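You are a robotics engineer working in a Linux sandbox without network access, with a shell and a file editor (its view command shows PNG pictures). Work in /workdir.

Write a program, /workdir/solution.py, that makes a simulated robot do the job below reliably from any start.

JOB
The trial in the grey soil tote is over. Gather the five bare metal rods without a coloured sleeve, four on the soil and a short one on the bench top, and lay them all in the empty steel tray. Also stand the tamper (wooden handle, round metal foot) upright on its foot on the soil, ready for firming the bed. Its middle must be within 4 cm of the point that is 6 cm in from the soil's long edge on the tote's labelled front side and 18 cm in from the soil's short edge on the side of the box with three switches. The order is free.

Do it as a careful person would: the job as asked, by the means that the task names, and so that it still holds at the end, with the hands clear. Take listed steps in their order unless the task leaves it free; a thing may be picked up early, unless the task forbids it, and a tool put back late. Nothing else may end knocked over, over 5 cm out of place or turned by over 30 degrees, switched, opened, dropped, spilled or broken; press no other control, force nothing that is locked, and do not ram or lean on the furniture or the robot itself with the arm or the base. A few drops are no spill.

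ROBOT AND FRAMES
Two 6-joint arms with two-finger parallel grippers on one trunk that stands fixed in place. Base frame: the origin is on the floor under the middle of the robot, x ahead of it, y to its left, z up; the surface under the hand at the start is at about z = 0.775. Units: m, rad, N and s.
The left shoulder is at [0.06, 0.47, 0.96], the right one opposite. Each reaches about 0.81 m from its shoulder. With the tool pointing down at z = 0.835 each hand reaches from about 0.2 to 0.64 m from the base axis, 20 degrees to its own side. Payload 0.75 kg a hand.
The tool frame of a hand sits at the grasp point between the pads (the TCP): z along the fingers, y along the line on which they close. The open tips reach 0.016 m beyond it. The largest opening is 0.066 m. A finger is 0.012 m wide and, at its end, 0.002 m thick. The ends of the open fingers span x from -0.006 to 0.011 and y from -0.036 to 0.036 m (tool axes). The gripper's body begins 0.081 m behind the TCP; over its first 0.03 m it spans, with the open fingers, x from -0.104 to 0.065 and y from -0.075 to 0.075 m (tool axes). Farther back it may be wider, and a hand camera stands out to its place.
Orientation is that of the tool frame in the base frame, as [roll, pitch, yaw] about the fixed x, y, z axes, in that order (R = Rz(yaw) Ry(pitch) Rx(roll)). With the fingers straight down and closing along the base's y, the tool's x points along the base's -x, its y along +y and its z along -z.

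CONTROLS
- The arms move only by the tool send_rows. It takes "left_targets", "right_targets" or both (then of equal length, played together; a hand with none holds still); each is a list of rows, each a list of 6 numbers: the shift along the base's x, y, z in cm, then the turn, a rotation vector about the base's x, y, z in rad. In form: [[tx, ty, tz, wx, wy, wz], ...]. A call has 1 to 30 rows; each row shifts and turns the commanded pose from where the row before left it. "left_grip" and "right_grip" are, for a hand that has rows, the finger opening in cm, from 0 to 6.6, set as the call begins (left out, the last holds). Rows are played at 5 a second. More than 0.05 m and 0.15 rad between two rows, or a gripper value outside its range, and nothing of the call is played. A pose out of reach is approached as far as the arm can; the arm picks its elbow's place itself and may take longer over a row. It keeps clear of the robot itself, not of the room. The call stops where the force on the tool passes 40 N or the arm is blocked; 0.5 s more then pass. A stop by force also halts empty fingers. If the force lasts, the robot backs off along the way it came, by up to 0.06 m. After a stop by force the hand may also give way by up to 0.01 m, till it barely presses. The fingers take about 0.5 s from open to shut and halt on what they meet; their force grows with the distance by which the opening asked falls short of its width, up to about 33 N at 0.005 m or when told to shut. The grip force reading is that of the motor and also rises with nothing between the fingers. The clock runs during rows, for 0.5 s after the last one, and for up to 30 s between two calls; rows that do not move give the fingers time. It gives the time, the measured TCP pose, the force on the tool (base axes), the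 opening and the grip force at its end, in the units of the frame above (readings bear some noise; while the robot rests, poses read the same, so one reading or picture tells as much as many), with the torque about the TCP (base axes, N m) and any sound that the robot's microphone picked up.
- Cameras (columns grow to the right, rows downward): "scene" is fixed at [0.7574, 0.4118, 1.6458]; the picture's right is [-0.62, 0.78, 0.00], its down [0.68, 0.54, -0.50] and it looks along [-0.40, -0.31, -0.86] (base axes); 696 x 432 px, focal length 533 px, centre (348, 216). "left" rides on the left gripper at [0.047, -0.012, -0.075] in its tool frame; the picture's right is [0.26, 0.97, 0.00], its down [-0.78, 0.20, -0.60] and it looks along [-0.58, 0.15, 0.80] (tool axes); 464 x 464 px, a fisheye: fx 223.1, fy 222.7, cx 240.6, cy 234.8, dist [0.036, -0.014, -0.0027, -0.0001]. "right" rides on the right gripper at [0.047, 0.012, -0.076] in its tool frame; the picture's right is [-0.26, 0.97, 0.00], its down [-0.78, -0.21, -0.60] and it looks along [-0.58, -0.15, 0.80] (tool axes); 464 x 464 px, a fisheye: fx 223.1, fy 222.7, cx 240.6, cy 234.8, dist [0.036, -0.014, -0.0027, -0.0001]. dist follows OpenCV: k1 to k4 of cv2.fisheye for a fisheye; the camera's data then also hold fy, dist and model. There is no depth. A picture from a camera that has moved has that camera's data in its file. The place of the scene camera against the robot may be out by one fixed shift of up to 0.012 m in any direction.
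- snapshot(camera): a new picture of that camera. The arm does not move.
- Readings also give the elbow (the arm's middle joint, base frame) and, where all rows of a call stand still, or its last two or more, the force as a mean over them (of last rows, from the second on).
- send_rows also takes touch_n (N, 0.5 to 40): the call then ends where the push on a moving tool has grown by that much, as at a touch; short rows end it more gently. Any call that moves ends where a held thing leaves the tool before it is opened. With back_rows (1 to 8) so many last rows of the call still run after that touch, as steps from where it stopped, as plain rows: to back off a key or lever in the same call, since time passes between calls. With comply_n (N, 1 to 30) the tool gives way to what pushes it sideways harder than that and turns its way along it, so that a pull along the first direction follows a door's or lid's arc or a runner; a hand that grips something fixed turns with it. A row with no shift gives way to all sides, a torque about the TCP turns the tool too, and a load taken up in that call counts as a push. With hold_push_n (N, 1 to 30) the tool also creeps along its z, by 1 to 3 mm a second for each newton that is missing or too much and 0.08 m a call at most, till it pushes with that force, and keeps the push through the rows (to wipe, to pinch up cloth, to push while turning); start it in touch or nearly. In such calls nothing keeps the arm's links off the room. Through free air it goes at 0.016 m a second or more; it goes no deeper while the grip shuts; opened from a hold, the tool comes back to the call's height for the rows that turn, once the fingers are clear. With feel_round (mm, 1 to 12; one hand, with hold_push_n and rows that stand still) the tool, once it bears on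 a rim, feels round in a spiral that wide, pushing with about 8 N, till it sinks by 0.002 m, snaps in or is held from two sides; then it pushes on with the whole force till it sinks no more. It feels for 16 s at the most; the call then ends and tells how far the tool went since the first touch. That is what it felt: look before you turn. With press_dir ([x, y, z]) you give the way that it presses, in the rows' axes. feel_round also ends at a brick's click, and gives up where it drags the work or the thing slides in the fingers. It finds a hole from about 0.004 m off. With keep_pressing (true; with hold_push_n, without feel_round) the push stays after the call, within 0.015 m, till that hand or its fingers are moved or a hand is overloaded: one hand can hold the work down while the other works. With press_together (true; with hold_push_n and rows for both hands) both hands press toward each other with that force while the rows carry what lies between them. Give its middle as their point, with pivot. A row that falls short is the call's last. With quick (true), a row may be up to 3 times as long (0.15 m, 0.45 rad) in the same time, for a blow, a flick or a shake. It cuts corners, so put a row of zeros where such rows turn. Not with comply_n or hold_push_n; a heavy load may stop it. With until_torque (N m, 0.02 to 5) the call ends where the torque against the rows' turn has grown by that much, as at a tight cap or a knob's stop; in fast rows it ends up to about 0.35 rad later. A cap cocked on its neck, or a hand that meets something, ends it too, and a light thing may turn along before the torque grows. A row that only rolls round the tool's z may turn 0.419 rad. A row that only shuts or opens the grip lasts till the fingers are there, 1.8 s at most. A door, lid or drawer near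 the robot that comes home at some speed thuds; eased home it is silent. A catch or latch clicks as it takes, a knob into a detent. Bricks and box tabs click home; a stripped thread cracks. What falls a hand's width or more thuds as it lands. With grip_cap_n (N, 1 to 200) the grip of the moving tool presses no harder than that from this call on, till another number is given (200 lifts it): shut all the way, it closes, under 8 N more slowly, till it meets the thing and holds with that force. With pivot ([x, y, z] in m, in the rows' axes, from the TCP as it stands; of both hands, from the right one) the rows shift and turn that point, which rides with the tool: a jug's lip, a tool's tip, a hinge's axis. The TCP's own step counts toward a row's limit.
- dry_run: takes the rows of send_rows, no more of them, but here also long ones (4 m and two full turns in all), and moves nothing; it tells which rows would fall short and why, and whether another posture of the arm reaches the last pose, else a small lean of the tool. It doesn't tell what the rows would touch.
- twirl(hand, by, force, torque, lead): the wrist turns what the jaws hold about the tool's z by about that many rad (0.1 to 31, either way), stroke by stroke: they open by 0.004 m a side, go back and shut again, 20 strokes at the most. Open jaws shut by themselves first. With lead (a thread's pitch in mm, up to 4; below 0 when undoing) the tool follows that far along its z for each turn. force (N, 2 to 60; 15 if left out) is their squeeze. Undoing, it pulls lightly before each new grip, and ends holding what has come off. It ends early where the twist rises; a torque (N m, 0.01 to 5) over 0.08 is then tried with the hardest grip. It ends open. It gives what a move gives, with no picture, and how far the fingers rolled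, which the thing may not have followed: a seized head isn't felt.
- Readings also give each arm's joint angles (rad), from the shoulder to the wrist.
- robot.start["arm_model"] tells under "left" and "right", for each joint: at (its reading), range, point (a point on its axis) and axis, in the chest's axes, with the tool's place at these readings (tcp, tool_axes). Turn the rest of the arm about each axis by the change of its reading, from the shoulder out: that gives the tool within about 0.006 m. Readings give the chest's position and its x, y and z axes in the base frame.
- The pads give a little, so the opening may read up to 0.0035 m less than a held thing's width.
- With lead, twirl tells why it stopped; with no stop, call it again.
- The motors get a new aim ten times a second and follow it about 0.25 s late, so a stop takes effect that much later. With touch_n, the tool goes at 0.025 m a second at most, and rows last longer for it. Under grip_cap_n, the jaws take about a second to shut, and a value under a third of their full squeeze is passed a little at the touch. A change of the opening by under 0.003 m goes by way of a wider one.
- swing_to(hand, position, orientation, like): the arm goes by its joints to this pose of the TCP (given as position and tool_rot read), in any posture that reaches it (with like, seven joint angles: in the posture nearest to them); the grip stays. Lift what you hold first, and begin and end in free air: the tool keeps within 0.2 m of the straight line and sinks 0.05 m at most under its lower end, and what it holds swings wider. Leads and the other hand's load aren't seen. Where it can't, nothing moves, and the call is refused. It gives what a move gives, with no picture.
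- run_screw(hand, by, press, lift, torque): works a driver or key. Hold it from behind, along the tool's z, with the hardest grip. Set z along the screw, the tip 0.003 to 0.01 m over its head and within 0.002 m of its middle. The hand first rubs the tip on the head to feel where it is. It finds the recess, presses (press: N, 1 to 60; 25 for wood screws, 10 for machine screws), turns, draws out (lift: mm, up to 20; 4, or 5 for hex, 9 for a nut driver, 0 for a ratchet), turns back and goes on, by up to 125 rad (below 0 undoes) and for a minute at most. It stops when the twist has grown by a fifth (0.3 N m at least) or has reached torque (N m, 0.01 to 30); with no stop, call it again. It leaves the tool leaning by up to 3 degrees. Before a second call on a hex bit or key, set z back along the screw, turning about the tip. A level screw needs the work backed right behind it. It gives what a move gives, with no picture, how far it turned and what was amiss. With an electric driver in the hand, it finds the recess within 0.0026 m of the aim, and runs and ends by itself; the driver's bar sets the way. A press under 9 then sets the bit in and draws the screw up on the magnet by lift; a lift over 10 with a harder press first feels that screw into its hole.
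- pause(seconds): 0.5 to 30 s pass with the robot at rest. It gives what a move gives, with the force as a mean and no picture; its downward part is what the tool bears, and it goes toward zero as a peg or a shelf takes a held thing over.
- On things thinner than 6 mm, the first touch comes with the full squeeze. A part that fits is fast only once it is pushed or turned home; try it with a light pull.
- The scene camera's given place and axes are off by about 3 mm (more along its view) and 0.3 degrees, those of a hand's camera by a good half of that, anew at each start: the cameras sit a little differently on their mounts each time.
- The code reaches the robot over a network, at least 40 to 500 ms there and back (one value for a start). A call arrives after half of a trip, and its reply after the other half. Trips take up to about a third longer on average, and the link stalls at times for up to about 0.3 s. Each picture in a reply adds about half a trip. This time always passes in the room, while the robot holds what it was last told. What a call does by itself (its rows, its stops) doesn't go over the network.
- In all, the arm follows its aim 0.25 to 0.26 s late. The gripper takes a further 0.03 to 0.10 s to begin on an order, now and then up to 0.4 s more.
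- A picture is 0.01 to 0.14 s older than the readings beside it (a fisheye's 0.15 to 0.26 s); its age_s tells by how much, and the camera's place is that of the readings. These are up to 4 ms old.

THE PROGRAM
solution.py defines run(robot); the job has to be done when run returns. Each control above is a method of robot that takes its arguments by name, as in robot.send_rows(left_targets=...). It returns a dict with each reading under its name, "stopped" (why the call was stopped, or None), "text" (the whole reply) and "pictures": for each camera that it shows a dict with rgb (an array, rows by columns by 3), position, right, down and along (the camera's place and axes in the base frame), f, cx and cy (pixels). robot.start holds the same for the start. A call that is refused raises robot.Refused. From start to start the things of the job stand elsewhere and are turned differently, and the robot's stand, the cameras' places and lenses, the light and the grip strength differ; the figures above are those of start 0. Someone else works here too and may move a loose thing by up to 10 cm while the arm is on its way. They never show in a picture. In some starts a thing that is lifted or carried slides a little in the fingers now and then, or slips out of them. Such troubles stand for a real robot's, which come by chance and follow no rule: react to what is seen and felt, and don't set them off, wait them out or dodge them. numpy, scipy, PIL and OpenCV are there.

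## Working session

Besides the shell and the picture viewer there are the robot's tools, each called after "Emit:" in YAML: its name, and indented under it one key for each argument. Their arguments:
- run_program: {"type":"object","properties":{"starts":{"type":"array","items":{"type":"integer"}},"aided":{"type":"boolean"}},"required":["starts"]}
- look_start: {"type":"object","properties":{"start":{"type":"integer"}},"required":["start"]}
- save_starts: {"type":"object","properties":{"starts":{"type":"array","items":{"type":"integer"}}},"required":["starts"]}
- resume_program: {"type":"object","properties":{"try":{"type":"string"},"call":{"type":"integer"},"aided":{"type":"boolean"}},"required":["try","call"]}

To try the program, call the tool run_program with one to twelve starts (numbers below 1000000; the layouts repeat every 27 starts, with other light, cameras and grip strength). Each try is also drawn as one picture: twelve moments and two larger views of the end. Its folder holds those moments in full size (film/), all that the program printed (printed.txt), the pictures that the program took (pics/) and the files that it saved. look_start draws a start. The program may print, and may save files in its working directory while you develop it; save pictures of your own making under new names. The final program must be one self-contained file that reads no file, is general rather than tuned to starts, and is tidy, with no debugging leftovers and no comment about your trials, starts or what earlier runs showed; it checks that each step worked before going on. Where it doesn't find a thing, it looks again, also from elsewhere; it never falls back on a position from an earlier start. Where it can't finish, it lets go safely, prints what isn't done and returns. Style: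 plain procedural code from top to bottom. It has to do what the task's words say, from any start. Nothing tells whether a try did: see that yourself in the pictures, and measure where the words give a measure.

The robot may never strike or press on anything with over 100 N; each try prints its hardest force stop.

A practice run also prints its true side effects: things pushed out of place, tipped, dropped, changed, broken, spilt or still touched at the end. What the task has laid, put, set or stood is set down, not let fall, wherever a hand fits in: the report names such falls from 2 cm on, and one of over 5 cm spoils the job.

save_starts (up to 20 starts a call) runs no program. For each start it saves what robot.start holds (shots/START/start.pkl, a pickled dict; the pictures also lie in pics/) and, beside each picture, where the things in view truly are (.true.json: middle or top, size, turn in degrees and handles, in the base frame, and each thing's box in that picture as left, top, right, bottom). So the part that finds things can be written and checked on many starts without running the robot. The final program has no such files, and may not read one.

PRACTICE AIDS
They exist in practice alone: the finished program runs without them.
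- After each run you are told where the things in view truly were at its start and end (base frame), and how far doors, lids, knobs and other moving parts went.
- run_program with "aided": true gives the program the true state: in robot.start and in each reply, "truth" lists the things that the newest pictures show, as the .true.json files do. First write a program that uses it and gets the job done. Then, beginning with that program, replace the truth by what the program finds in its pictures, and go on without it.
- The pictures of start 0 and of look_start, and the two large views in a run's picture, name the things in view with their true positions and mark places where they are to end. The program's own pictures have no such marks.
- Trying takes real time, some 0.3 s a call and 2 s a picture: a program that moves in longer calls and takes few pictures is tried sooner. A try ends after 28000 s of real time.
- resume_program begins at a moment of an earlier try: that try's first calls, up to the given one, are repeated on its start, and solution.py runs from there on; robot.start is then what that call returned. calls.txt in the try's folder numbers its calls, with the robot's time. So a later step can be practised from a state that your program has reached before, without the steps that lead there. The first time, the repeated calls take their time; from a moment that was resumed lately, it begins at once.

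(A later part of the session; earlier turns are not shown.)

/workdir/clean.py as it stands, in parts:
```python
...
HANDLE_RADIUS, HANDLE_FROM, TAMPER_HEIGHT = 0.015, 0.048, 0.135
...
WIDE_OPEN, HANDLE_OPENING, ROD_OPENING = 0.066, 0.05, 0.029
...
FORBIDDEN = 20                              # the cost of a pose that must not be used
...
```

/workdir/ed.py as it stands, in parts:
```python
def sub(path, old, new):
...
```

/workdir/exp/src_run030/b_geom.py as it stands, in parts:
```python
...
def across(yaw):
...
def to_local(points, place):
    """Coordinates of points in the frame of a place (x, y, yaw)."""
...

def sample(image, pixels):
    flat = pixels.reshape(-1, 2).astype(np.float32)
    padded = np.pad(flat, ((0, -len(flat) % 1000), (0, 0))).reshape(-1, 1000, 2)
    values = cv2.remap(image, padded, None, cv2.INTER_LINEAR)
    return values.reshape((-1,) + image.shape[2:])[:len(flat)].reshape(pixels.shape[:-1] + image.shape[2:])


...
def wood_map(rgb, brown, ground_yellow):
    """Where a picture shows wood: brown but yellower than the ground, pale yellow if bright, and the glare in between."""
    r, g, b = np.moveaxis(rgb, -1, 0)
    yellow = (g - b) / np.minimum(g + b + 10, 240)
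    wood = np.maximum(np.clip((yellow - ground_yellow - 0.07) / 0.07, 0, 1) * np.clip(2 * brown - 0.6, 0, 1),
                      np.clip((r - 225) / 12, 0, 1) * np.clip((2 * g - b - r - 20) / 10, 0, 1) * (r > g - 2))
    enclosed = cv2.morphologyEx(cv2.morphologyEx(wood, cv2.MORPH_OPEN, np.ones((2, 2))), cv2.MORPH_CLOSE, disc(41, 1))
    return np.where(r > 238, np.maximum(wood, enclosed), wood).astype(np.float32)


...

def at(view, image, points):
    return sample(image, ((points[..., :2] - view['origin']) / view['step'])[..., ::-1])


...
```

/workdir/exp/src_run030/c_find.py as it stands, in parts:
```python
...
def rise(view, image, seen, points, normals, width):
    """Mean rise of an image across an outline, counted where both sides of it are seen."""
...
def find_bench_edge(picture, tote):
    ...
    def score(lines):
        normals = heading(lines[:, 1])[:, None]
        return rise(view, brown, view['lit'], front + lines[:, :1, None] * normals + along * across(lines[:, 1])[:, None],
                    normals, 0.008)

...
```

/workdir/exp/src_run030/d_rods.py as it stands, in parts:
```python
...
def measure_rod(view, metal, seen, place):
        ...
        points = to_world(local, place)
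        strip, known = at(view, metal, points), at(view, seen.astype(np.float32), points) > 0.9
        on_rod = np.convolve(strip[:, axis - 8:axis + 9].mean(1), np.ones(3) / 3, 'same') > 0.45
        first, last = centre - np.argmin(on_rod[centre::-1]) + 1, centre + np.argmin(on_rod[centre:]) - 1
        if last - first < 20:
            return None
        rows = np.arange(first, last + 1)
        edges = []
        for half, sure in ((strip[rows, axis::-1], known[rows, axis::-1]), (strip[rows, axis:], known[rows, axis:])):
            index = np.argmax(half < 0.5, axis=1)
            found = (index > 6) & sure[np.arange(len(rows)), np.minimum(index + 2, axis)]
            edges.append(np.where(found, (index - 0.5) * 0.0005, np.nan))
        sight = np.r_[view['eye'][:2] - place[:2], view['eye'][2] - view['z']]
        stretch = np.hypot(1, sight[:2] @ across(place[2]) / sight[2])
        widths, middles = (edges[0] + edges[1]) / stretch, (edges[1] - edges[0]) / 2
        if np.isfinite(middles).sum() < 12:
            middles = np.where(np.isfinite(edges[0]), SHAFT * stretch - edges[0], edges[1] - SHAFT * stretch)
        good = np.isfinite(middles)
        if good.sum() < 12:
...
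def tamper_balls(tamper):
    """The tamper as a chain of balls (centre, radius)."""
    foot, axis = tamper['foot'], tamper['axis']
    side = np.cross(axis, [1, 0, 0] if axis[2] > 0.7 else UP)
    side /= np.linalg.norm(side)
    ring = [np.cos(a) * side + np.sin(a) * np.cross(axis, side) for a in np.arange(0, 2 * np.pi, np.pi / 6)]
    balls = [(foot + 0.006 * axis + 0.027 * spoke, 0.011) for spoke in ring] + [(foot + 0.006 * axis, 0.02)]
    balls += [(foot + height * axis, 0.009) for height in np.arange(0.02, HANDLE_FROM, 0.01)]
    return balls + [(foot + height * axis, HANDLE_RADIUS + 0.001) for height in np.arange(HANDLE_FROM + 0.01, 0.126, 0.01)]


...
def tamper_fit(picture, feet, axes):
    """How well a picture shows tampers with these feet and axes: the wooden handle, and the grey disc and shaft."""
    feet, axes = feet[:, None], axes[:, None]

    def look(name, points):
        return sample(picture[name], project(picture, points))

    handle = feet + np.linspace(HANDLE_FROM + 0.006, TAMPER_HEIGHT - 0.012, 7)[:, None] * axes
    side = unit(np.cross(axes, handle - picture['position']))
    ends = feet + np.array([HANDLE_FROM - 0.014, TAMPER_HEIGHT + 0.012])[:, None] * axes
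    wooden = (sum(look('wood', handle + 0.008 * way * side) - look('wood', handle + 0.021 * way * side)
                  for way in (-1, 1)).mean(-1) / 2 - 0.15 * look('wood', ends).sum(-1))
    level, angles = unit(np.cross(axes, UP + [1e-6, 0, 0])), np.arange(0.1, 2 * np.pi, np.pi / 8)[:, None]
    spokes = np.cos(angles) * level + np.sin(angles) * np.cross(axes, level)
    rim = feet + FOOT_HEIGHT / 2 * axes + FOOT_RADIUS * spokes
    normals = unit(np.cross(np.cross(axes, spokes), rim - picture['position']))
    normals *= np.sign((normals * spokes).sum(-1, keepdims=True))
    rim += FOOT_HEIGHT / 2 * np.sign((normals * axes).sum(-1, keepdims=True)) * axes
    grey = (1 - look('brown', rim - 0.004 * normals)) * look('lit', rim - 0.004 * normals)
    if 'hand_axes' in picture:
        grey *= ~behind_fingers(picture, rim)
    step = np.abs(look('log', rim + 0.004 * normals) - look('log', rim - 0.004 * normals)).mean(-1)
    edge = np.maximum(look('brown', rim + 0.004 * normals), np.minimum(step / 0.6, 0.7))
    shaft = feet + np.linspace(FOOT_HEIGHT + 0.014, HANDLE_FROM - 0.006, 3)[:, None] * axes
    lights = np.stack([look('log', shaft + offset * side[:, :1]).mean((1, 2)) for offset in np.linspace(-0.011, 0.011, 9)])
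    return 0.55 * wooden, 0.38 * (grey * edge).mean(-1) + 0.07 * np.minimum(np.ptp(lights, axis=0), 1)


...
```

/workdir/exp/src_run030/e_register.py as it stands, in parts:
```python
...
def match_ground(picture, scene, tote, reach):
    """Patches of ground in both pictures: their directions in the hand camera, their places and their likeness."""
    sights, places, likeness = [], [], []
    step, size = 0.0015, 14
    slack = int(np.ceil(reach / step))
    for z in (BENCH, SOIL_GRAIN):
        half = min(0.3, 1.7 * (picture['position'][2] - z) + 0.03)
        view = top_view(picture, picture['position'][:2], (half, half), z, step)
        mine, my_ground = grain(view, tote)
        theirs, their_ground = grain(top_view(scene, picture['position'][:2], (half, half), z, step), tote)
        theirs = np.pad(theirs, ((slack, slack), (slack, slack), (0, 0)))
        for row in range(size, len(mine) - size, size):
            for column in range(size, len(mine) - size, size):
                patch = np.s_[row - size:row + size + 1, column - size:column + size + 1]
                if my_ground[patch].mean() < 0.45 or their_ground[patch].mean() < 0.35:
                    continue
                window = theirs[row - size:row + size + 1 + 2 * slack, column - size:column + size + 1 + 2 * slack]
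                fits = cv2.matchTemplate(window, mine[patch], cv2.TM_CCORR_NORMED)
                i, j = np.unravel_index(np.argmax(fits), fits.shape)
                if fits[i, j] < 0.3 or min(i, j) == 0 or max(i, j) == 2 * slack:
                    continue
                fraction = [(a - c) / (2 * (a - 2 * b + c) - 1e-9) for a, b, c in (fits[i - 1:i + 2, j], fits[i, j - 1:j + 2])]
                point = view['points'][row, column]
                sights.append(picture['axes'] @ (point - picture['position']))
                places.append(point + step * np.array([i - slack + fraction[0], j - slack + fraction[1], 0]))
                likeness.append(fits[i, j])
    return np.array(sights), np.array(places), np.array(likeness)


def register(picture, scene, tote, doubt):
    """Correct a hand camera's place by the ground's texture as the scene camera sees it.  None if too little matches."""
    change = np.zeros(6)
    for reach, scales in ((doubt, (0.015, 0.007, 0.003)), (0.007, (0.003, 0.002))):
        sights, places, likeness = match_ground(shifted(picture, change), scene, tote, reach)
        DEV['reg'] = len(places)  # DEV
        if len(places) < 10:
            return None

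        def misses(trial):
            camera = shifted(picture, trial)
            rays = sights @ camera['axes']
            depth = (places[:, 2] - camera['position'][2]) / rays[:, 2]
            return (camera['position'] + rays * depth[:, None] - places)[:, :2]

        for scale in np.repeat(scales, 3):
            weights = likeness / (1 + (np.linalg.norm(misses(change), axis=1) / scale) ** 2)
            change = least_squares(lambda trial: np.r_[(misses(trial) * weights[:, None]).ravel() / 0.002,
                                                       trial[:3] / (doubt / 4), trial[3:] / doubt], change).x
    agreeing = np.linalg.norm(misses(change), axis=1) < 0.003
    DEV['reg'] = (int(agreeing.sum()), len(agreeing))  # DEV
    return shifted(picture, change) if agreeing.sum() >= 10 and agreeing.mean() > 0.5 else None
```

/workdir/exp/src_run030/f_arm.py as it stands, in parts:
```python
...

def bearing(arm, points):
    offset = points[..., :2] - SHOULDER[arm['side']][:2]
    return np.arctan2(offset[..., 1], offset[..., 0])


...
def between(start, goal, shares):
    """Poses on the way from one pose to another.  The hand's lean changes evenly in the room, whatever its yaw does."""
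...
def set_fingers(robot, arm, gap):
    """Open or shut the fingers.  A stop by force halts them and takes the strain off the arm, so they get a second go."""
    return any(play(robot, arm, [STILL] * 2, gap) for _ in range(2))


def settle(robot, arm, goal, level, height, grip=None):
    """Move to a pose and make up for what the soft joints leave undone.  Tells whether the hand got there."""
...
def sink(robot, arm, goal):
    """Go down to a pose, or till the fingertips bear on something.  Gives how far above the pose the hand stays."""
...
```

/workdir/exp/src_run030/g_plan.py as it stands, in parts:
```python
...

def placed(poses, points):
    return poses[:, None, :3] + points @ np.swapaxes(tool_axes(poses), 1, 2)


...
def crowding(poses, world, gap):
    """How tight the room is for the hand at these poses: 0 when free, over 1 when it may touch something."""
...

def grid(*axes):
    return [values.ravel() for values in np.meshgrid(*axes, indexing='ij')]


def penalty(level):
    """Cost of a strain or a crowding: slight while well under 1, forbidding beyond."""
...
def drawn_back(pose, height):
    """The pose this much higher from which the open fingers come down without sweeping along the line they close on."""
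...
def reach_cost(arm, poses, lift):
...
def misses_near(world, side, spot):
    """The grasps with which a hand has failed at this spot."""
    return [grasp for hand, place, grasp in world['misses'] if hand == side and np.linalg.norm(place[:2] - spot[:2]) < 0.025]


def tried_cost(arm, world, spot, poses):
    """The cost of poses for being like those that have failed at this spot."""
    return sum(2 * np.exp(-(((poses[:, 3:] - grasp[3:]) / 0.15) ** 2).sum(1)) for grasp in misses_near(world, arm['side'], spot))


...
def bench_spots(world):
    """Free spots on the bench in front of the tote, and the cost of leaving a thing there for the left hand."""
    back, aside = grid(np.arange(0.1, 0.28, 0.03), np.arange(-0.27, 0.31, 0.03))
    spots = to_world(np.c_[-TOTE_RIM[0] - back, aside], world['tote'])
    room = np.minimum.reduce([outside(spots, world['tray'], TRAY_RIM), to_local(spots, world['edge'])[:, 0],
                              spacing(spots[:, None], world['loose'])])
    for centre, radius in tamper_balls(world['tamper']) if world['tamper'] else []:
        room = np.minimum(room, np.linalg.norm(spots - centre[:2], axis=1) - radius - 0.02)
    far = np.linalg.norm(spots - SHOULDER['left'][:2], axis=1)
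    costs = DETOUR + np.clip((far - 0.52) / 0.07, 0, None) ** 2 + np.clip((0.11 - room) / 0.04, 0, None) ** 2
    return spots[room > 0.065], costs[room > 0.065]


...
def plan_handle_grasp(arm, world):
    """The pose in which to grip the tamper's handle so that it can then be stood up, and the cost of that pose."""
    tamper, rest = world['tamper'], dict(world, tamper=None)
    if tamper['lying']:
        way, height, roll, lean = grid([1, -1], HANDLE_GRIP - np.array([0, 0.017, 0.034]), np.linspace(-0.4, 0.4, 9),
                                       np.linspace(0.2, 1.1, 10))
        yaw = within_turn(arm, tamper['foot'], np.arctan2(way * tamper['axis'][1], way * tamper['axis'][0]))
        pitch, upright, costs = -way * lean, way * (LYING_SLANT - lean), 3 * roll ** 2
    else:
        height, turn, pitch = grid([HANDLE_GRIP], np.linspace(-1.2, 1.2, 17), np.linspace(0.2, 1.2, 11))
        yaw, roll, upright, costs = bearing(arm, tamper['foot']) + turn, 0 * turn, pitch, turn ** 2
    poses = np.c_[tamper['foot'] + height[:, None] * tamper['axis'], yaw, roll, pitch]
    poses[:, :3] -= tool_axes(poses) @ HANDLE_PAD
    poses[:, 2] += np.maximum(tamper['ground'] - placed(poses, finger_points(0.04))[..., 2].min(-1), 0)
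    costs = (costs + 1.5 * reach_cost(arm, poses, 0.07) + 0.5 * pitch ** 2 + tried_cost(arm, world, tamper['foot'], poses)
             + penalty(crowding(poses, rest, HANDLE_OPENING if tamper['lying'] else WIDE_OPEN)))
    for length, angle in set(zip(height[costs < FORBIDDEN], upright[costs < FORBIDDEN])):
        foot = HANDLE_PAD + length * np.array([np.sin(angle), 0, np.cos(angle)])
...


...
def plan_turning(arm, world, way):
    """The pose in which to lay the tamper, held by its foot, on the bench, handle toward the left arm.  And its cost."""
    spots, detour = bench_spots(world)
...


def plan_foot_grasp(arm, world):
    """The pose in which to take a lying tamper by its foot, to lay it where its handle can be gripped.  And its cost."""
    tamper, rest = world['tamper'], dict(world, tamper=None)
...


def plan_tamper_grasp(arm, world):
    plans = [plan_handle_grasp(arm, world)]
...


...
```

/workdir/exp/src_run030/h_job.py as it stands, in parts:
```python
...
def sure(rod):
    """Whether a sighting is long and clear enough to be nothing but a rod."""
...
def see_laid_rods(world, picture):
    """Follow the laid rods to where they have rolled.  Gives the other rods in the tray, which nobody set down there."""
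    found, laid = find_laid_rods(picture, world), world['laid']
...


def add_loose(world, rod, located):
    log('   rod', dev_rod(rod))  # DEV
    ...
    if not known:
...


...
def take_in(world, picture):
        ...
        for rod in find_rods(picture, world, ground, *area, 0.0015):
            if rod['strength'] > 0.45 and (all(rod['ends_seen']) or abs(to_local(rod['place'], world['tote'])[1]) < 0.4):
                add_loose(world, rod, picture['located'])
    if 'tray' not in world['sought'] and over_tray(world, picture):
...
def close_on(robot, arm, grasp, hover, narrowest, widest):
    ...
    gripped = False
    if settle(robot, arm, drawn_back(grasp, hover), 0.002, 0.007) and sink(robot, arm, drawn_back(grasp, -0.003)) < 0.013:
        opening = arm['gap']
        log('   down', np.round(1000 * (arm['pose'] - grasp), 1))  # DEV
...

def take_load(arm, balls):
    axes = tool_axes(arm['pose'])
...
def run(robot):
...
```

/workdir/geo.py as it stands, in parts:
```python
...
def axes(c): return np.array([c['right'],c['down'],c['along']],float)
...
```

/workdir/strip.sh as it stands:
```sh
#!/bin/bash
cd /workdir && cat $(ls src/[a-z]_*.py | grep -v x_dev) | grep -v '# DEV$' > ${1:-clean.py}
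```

```bash
cd /workdir; cat -n src/h_job.py | sed -n 251,490p
```

```text
   251	    for _ in range(3):
   252	        seen = see_rod_again(robot, arm, world, rod, grasp)
   253	        if seen is None:
   254	            return None
   255	        rod.update(seen)
   256	        opening, before = opening_for(world, rod), grasp
   257	        grasp, cost = plan_rod_grasp(arm, world, whole(rod), opening, before)
   258	        log('   grasp', np.round(grasp, 3), round(cost, 2), dev_rod(rod))  # DEV
   259	        if cost >= FORBIDDEN:
   260	            return None
   261	        if np.linalg.norm(grasp[:2] - before[:2]) < 0.025 and abs(grasp[3] - before[3]) < 0.3:
   262	            break
   263	    else:
   264	        return None
   265	    if rod['ground'] == TRAY_FLOOR and not travel(robot, arm, world, above(grasp, 0.08)):
   266	        return None
   267	    widest = 0.028 if misses_near(world, arm['side'], rod['place']) or rod['ground'] == TRAY_FLOOR else 0.02
   268	    if not (settle(robot, arm, drawn_back(grasp, 0.05), 0.006, 0.012, opening)
   269	            and close_on(robot, arm, grasp, 0.026, 0.01, widest)):
   270	        return None
   271	    world['loose'] = [other for other in world['loose'] if other is not rod]
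   272	    rod, pose = whole(rod), arm['pose']
   273	    shift = (pad_place(pose) - rod['place'][:2]) @ heading(pose[3])
   274	    line = rod_lines((pad_place(pose) - shift * heading(pose[3]))[None], pose[3:4], rod['length'] - 0.02)[0]
   275	    take_load(arm, [(np.r_[spot, rod['ground'] + ROD_AXIS], 0.013) for spot in line])
   276	    near_wall = rod['ground'] == SOIL and outside(line, world['tote'], TOTE_MOUTH).max() > -0.035
   277	    glide(robot, arm, [pose + np.r_[near_wall * 0.008 * unit(world['tote'][:2] - pose[:2]), 0.055, 0, 0, 0]], 0.015)
   278	    return dict(length=max(rod['length'], 0.11), shift=shift, pitch=pose[5], grasp=pose)
   279	
   280	
   281	def move_rod(robot, arm, world, rod, grasp):
   282	    """Carry a rod into the tray.  Tells whether it was then seen there."""
   283	    held = pick_rod(robot, arm, world, rod, grasp)
   284	    if held is None:
   285	        return False
   286	    for attempt in range(3):
   287	        if not arm['load']:
   288	            return False
   289	        lay, cost = plan_lay(arm, world, held)
   290	        if outside(lay, world['tray'], TRAY_RIM) < 0:
   291	            picture = look_at(robot, arm, world, world['tray'], 1.0 + 0.03 * attempt, lay[3:4])
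   292	            if arm['slipped'] or not see_tray(world, picture):
   293	                continue
   294	            lay, cost = plan_lay(arm, world, held)
   295	        log('   lay', np.round(lay, 3), round(cost, 2))  # DEV
   296	        if (cost < FORBIDDEN and travel(robot, arm, world, above(lay, 0.075))
   297	                and set_down(robot, arm, lay, 0.014, 0.014 + 0.012 * attempt)):
   298	            if outside(lay, world['tray'], TRAY_RIM) > 0:
   299	                return False
   300	            middle = pad_place(lay) - held['shift'] * heading(lay[3])
   301	            world['laid'].append(dict(place=np.r_[middle, lay[3]], length=held['length'], seen=False))
   302	            picture = look_at(robot, arm, world, world['tray'], 1.02)
   303	            if see_tray(world, picture):
   304	                see_laid_rods(world, picture)
   305	            return world['laid'][-1]['seen']
   306	    put_back(robot, arm, world, held['grasp'])
   307	    return False
   308	
   309	
   310	def tamper_in_place(world):
   311	    """Whether the tamper was set down on the soil, not dropped there, and is seen standing at its goal."""
   312	    return (world['stood'] and 'tamper' not in world['sought'] and not world['tamper']['lying']
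   313	            and np.linalg.norm(world['tamper']['foot'] - tamper_goal(world)) < 0.025)
   314	
   315	
   316	def handle_place(tamper):
   317	    return tamper['foot'] + HANDLE_GRIP * tamper['axis']
   318	
   319	
   320	def pick_tamper(robot, arm, world, grasp):
   321	    """Grip the tamper and lift it.  Gives how it hangs in the hand, or None."""
   322	    for _ in range(4):
   323	        before = world['tamper']
   324	        standoff = drawn_back(grasp, 0.09 if before['lying'] else 0.05) - np.r_[0.055 * tool_axes(grasp)[:, 2], 0, 0, 0]
   325	        if not travel(robot, arm, world, standoff, WIDE_OPEN):
   326	            return None
   327	        area = {before['ground']: (handle_place(before)[:2], (0.12, 0.12))}
   328	        if not see_tamper(world, hand_picture(robot, arm, world), area):
   329	            return None
   330	        tamper = world['tamper']
   331	        shift = handle_place(tamper) - handle_place(before)
   332	        if np.linalg.norm(shift) < 0.015 and tamper['axis'] @ before['axis'] > 0.98:
   333	            break
   334	        grasp, cost = plan_tamper_grasp(arm, world)
   335	        log('   grasp', np.round(grasp, 3), round(cost, 2))  # DEV
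   336	        if cost >= FORBIDDEN:
   337	            return None
   338	    else:
   339	        return None
   340	    if tamper['lying']:
   341	        set_fingers(robot, arm, HANDLE_OPENING)
   342	    by_foot = abs(tamper['axis'] @ tool_axes(grasp)[:, 1]) > 0.7
   343	    shift = tamper['foot'] - before['foot'] if by_foot else shift
   344	    if not close_on(robot, arm, grasp + np.r_[shift, 0, 0, 0], 0.036, *((0.007, 0.018) if by_foot else (0.02, 0.036))):
   345	        return None
   346	    take_load(arm, tamper_balls(tamper))
   347	    world.update(tamper=None, stood=False)
   348	    pose, axes = arm['pose'], tool_axes(arm['pose'])
   349	    settle(robot, arm, above(pose, 0.04), 0.02, 0.02)
   350	    return dict(foot=(tamper['foot'] - pose[:3]) @ axes * [1, 0, 1], axis=tamper['axis'] @ axes, by_foot=by_foot, grasp=pose)
   351	
   352	
   353	def move_tamper(robot, arm, world, grasp):
   354	    """Stand the tamper on the soil.  Tells whether it was then seen standing at its goal."""
   355	    held = pick_tamper(robot, arm, world, grasp)
   356	    if held is None:
   357	        return False
   358	    for _ in range(3):
   359	        if not arm['load']:
   360	            return False
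   361	        rest, cost = plan_tamper_rest(arm, world, held)
   362	        log('   stand', np.round(rest, 3), round(cost, 2), np.round(held['foot'], 3), np.round(held['axis'], 2))  # DEV
   363	        if cost >= FORBIDDEN or not travel(robot, arm, world, above(rest, 0.07), may_lean=0.5):
   364	            continue
   365	        hand_picture(robot, arm, world)
   366	        if set_down(robot, arm, rest, 0.04, 0.04):
   367	            foot, axis = rest[:3] + tool_axes(rest) @ held['foot'], tool_axes(rest) @ held['axis']
   368	            ground = float(ground_under(foot, world))
   369	            world.update(tamper=dict(foot=foot, axis=axis, ground=ground, lying=held['by_foot']), stood=ground == SOIL)
   370	            area = {ground: (handle_place(world['tamper'])[:2], (0.12, 0.12))}
   371	            return see_tamper(world, hand_picture(robot, arm, world), area) and tamper_in_place(world)
   372	    put_back(robot, arm, world, held['grasp'])
   373	    return False
   374	
   375	
   376	# ---------------------------------------------------------------- the job
   377	
   378	def spot_of(thing):
   379	    return thing['foot'] if 'foot' in thing else thing['place']
   380	
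   381	
   382	def best_hand(arms, world, thing):
   383	    """How to take up a rod or the tamper: cost, side, thing and grasp.  None if neither hand can."""
   384	    ways = []
   385	    for side, detour in (('left', 0), ('right', DETOUR)):
   386	        misses = len(misses_near(world, side, spot_of(thing)))
   387	        if misses < MOST_MISSES and all(way['cost'] > detour for way in ways):
   388	            if thing is world['tamper']:
   389	                grasp, cost = plan_tamper_grasp(arms[side], world)
   390	            else:
   391	                grasp, cost = plan_rod_grasp(arms[side], world, whole(thing), opening_for(world, thing))
   392	                cost += detour
   393	            if cost < FORBIDDEN:
   394	                ways.append(dict(cost=cost + 2 * misses, side=side, thing=thing, grasp=grasp))
   395	    return min(ways, key=lambda way: way['cost'], default=None)
   396	
   397	
   398	def next_carry(arms, world):
   399	    """What to carry next: first the rods on the soil, which cover the tamper's goal, then whatever has room round it."""
   400	    rods = [rod for rod in world['loose'] if sure(rod) or rods_missing(world) > 0]
   401	    rods.sort(key=lambda rod: (not sure(rod), -rod['strength']))
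   402	    room = (ROD_COUNT - len(world['laid'])) * ('tray' not in world['sought'])
   403	    ways = [way for way in [best_hand(arms, world, rod) for rod in rods if room] if way][:room]
   404	    ways.sort(key=lambda way: way['cost'])
   405	    urgent = [way for way in ways if way['thing']['ground'] != BENCH and sure(way['thing'])]
   406	    if urgent:
   407	        return min(urgent, key=lambda way: way['cost'] - 10 * way['thing']['place'][1])
   408	    if 'tamper' not in world['sought'] and not tamper_in_place(world) and not (ways and ways[0]['cost'] < 1):
   409	        ways.insert(0, best_hand(arms, world, world['tamper']))
   410	    return next(filter(None, ways), None)
   411	
   412	
   413	def carry(robot, arms, world, way):
   414	    """Carry one thing.  Tells whether it was then seen in its place."""
   415	    arm, thing = free_hand(robot, arms, world, way['side']), way['thing']
   416	    spot, laid = spot_of(thing), len(world['laid'])
   417	    log('STEP', way['side'], 'tamper' if thing is world['tamper'] else dev_rod(thing), np.round(way['grasp'], 3), round(way['cost'], 2))  # DEV
   418	    if thing is world['tamper']:
   419	        worked = move_tamper(robot, arm, world, way['grasp'])
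   420	    else:
   421	        worked = move_rod(robot, arm, world, thing, way['grasp'])
   422	    if not worked and not arm['slipped'] and len(world['laid']) == laid:
   423	        world['misses'].append((way['side'], spot, way['grasp']))
   424	    arm['slipped'] = False
   425	    return worked
   426	
   427	
   428	def wake(robot, side):
   429	    """An arm's state, with the arm brought out of the scene camera's view of the bench."""
   430	    arm = dict(side=side, offset=np.zeros(3), slack=np.zeros(3), located=False, load=[], slipped=False,
   431	               cast=colour_cast(robot.start['pictures'][side]))
   432	    take_readings(arm, robot.start)
   433	    glide(robot, arm, [PARKED[side]], 0.04, WIDE_OPEN)
   434	    return arm
   435	
   436	
   437	def report(world):
   438	    undone = []
   439	    laid = sum(rod['seen'] for rod in world['laid'])
   440	    if laid < ROD_COUNT:
   441	        undone.append(f'{ROD_COUNT - laid} of the rods not seen laid in the tray')
   442	    if not tamper_in_place(world):
   443	        undone.append('the tamper not stood at its place on the soil')
   444	    print('Not done: ' + '; '.join(undone) + '.' if undone else 'Done: the rods lie in the tray and the tamper stands on the soil.')
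   445	
   446	
   447	def see_room(robot, arm):
   448	    """A record of the room, begun with the tote and the bench's edge.  None if no camera shows the tote."""
   449	    for camera in ('scene', arm['side'], 'scene'):
   450	        if camera == 'scene':
   451	            picture = scene_picture(robot)
   452	        else:
   453	            glide(robot, arm, [OVERVIEW])
   454	            robot.pause(seconds=PICTURE_AGE)
   455	            picture = prepared(robot.snapshot(camera=camera)['pictures'][camera], arm['cast'])
   456	            glide(robot, arm, [PARKED[camera]])
   457	        tote, quality = find_tote(picture)
   458	        log('   tote', np.round(tote, 3), round(quality, 2))  # DEV
   459	        if quality > 0.26:
   460	            return dict(tote=tote, edge=find_bench_edge(picture, tote), tray=NOWHERE, tamper=None, stood=False,
   461	                        loose=[], laid=[], misses=[])
   462	    return None
   463	
   464	
   465	def run(robot):
   466	    dev_start(robot)  # DEV
   467	    arms = {side: wake(robot, side) for side in ('right', 'left')}
   468	    world = see_room(robot, arms['left'])
   469	    if world is None:
   470	        print('Not done: the tote was not found, so neither the rods nor the tamper were moved.')
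   471	        return
   472	    dev_resume(robot, world)  # DEV
   473	    survey(robot, arms, world)
   474	    surveyed = True
   475	    for _ in range(MOST_STEPS):
   476	        way = next_carry(arms, world)
   477	        if way is None and surveyed:
   478	            break
   479	        surveyed = way is None or not carry(robot, arms, world, way)
   480	        if surveyed:
   481	            log('SURVEY')  # DEV
   482	            survey(robot, arms, world)
   483	    for arm in arms.values():
   484	        park(robot, arm, world)
   485	    report(world)
```

```bash
cd /workdir; cat ed.py; cat summ.sh; cat > /tmp/tidy1.py <<'EOF'
import sys; sys.path.insert(0, '/workdir')
from ed import sub
sub('b_geom.py', '''    """Where a picture shows wood: brown but yellower than the ground, pale yellow if bright, and the glare in between."""''',
 '''    """Where a picture shows wood: brown but yellower than the ground, or pale yellow, and the glare in between."""''')
sub('c_find.py', '''        return rise(view, brown, view['lit'], front + lines[:, :1, None] * normals + along * across(lines[:, 1])[:, None],
                    normals, 0.008)''',
'''        points = front + lines[:, :1, None] * normals + along * across(lines[:, 1])[:, None]
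        return rise(view, brown, view['lit'], points, normals, 0.008)''')
sub('d_rods.py', '''        for half, sure in ((strip[rows, axis::-1], known[rows, axis::-1]), (strip[rows, axis:], known[rows, axis:])):
            index = np.argmax(half < 0.5, axis=1)
            found = (index > 6) & sure[np.arange(len(rows)), np.minimum(index + 2, axis)]''',
'''        for half in (np.s_[axis::-1], np.s_[axis:]):
            index = np.argmax(strip[rows, half] < 0.5, axis=1)
            found = (index > 6) & known[rows, half][np.arange(len(rows)), np.minimum(index + 2, axis)]''')
sub('d_rods.py', '''    return balls + [(foot + height * axis, HANDLE_RADIUS + 0.001) for height in np.arange(HANDLE_FROM + 0.01, 0.126, 0.01)]''',
'''    balls += [(foot + height * axis, HANDLE_RADIUS + 0.001) for height in np.arange(HANDLE_FROM + 0.01, 0.126, 0.01)]
    return balls''')
sub('d_rods.py', '''    lights = np.stack([look('log', shaft + offset * side[:, :1]).mean((1, 2)) for offset in np.linspace(-0.011, 0.011, 9)])
    return 0.55 * wooden, 0.38 * (grey * edge).mean(-1) + 0.07 * np.minimum(np.ptp(lights, axis=0), 1)''',
'''    lights = [look('log', shaft + offset * side[:, :1]).mean((1, 2)) for offset in np.linspace(-0.011, 0.011, 9)]
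    return 0.55 * wooden, 0.38 * (grey * edge).mean(-1) + 0.07 * np.minimum(np.ptp(lights, axis=0), 1)''')
sub('e_register.py', '''                fraction = [(a - c) / (2 * (a - 2 * b + c) - 1e-9) for a, b, c in (fits[i - 1:i + 2, j], fits[i, j - 1:j + 2])]''',
'''                fraction = [(a - c) / (2 * (a - 2 * b + c) - 1e-9)
                            for a, b, c in (fits[i - 1:i + 2, j], fits[i, j - 1:j + 2])]''')
sub('e_register.py', '''    """Correct a hand camera's place by the ground's texture as the scene camera sees it.  None if too little matches."""''',
'''    """Correct a hand camera's place by the ground's texture in the scene picture.  None if too little matches."""''')
sub('f_arm.py', '''    """Open or shut the fingers.  A stop by force halts them and takes the strain off the arm, so they get a second go."""''',
'''    """Open or shut the fingers.  A stop by force halts them and eases the arm, so they get a second go."""''')
sub('g_plan.py', '''    return [grasp for hand, place, grasp in world['misses'] if hand == side and np.linalg.norm(place[:2] - spot[:2]) < 0.025]''',
'''    return [grasp for hand, place, grasp in world['misses']
            if hand == side and np.linalg.norm(place[:2] - spot[:2]) < 0.025]''')
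sub('g_plan.py', '''    return sum(2 * np.exp(-(((poses[:, 3:] - grasp[3:]) / 0.15) ** 2).sum(1)) for grasp in misses_near(world, arm['side'], spot))''',
'''    return sum(2 * np.exp(-(((poses[:, 3:] - grasp[3:]) / 0.15) ** 2).sum(1))
               for grasp in misses_near(world, arm['side'], spot))''')
sub('g_plan.py', '''    costs = (costs + 1.5 * reach_cost(arm, poses, 0.07) + 0.5 * pitch ** 2 + tried_cost(arm, world, tamper['foot'], poses)
             + penalty(crowding(poses, rest, HANDLE_OPENING if tamper['lying'] else WIDE_OPEN)))''',
'''    costs += (1.5 * reach_cost(arm, poses, 0.07) + 0.5 * pitch ** 2 + tried_cost(arm, world, tamper['foot'], poses)
              + penalty(crowding(poses, rest, HANDLE_OPENING if tamper['lying'] else WIDE_OPEN)))''')
sub('g_plan.py', '''    """The pose in which to lay the tamper, held by its foot, on the bench, handle toward the left arm.  And its cost."""''',
'''    """The pose in which to lay the tamper, held by its foot, on the bench, handle toward the left arm, and its cost."""''')
sub('g_plan.py', '''    """The pose in which to take a lying tamper by its foot, to lay it where its handle can be gripped.  And its cost."""''',
'''    """The pose in which to take a lying tamper by its foot, to lay it where its handle can be gripped, and its cost."""''')
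sub('g_plan.py', '''    """Free spots on the bench in front of the tote, and the cost of leaving a thing there for the left hand."""''',
'''    """The freest spots on the bench in front of the tote, and the cost of leaving a thing there for the left hand."""''')
sub('g_plan.py', '''    return spots[room > 0.065], costs[room > 0.065]''',
'''    freest = room >= min(0.065, room.max())
    return spots[freest], (costs + FORBIDDEN * (room < 0.065))[freest]''')
sub('h_job.py', '''    """Follow the laid rods to where they have rolled.  Gives the other rods in the tray, which nobody set down there."""''',
'''    """Follow the laid rods to where they have rolled.  Gives the other rods in the tray: those not set down there."""''')
sub('h_job.py', '''            if rod['strength'] > 0.45 and (all(rod['ends_seen']) or abs(to_local(rod['place'], world['tote'])[1]) < 0.4):
''', '''            far_aside = abs(to_local(rod['place'], world['tote'])[1]) > 0.4
            if rod['strength'] > 0.45 and (all(rod['ends_seen']) or not far_aside):
''')
sub('h_job.py', '''    if settle(robot, arm, drawn_back(grasp, hover), 0.002, 0.007) and sink(robot, arm, drawn_back(grasp, -0.003)) < 0.013:
''', '''    if (settle(robot, arm, drawn_back(grasp, hover), 0.002, 0.007)
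            and sink(robot, arm, drawn_back(grasp, -0.003)) < 0.013):
''')
sub('h_job.py', '''    return dict(foot=(tamper['foot'] - pose[:3]) @ axes * [1, 0, 1], axis=tamper['axis'] @ axes, by_foot=by_foot, grasp=pose)''',
'''    return dict(foot=(tamper['foot'] - pose[:3]) @ axes * [1, 0, 1], axis=tamper['axis'] @ axes,
                by_foot=by_foot, grasp=pose)''')
sub('h_job.py', '''    """What to carry next: first the rods on the soil, which cover the tamper's goal, then whatever has room round it."""''',
'''    """What to carry next: first the rods on the soil, which may cover the tamper's goal, then what is easiest."""''')
sub('h_job.py', '''    print('Not done: ' + '; '.join(undone) + '.' if undone else 'Done: the rods lie in the tray and the tamper stands on the soil.')''',
'''    if undone:
        print('Not done: ' + '; '.join(undone) + '.')
    else:
        print('Done: the rods lie in the tray and the tamper stands on the soil.')''')
EOF
python /tmp/tidy1.py; ./strip.sh; awk 'length>120 {print FILENAME": "FNR": "length}' clean.py; python t_unused.py
```

```text
def sub(path, old, new):
    path='/workdir/src/'+path
    s=open(path).read(); assert s.count(old)==1, (path, s.count(old), old); open(path,'w').write(s.replace(old,new))
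def swap_def(path, name, new):
    import re
    path='/workdir/src/'+path
    s=open(path).read()
    m=re.search(r'^def '+name+r'\(.*?(?=^\n\n(?:def |# ---)|\Z)', s, re.S|re.M); assert m, name
    open(path,'w').write(s[:m.start()]+new.strip('\n')+'\n'+s[m.end():])
#!/bin/bash
for d in runs/$1_start*; do echo "== $d: $(grep -c STEP $d/log.txt) steps, $(grep -c SURVEY $d/log.txt) surveys, $(grep -c STOP $d/log.txt) stops, notloc $(grep -c 'NOT LOC' $d/log.txt), again0 $(grep -c 'again \[\]' $d/log.txt), $(grep '   tote' $d/log.txt) $(grep -hv Done: $d/printed.txt | tr '\n' ' ' | cut -c1-200)"; grep -n "STOP\|heard\|DROP" $d/log.txt | cut -c1-150; done
unused ['run'] dup []
play UNDEFINED {'options'}
grid UNDEFINED {'axes'}
no docstring ['heading', 'across', 'unit', 'wrap', 'to_world', 'sample', 'disc', 'at', 'blurred', 'tool_axes', 'bearing', 'finger_points', 'body_points', 'placed', 'ground_under', 'grid', 'above', 'reach_cost', 'rod_lines', 'neighbours', 'tamper_goal', 'plan_tamper_grasp', 'same_rod', 'rods_missing', 'add_loose', 'park', 'look_at', 'scene_picture', 'pad_place', 'take_load', 'handle_place', 'spot_of', 'report', 'run']
```

```bash
cd /workdir; cat > /tmp/tidy2.py <<'EOF'
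import sys; sys.path.insert(0, '/workdir')
from ed import sub
def doc(f, head, text):
    sub(f, head + '\n', head + '\n    """' + text + '"""\n')
doc('b_geom.py', 'def sample(image, pixels):', 'The values of an image at these pixels, zero beyond its edges.')
doc('b_geom.py', 'def at(view, image, points):', "The values of one of a top view's maps at these points.")
doc('f_arm.py', 'def bearing(arm, points):', "The direction in which points lie from the arm's shoulder.")
doc('g_plan.py', 'def placed(poses, points):', 'Where points given in tool axes lie with the hand at each of these poses.')
doc('g_plan.py', 'def grid(*axes):', 'All combinations of these values, as one flat array for each.')
doc('g_plan.py', 'def plan_tamper_grasp(arm, world):', 'The pose in which to take the tamper, by its handle or else by its foot, and its cost.')
doc('h_job.py', 'def add_loose(world, rod, located):', "Note a rod that is to be gathered.  A known one is corrected only by a picture whose camera's place is sure.")
doc('h_job.py', 'def take_load(arm, balls):', 'Note what the hand now holds, as balls in tool axes.')
doc('h_job.py', 'def run(robot):', 'Find the things and carry them one by one.  After any carry that fails, and at the end, look at all anew.')
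EOF
python /tmp/tidy2.py; ./strip.sh; awk 'length>120 {print FILENAME": "FNR": "length}' clean.py; ./build.sh solution.py; python -c "import solution, clean"
```

```text
(no output)
```

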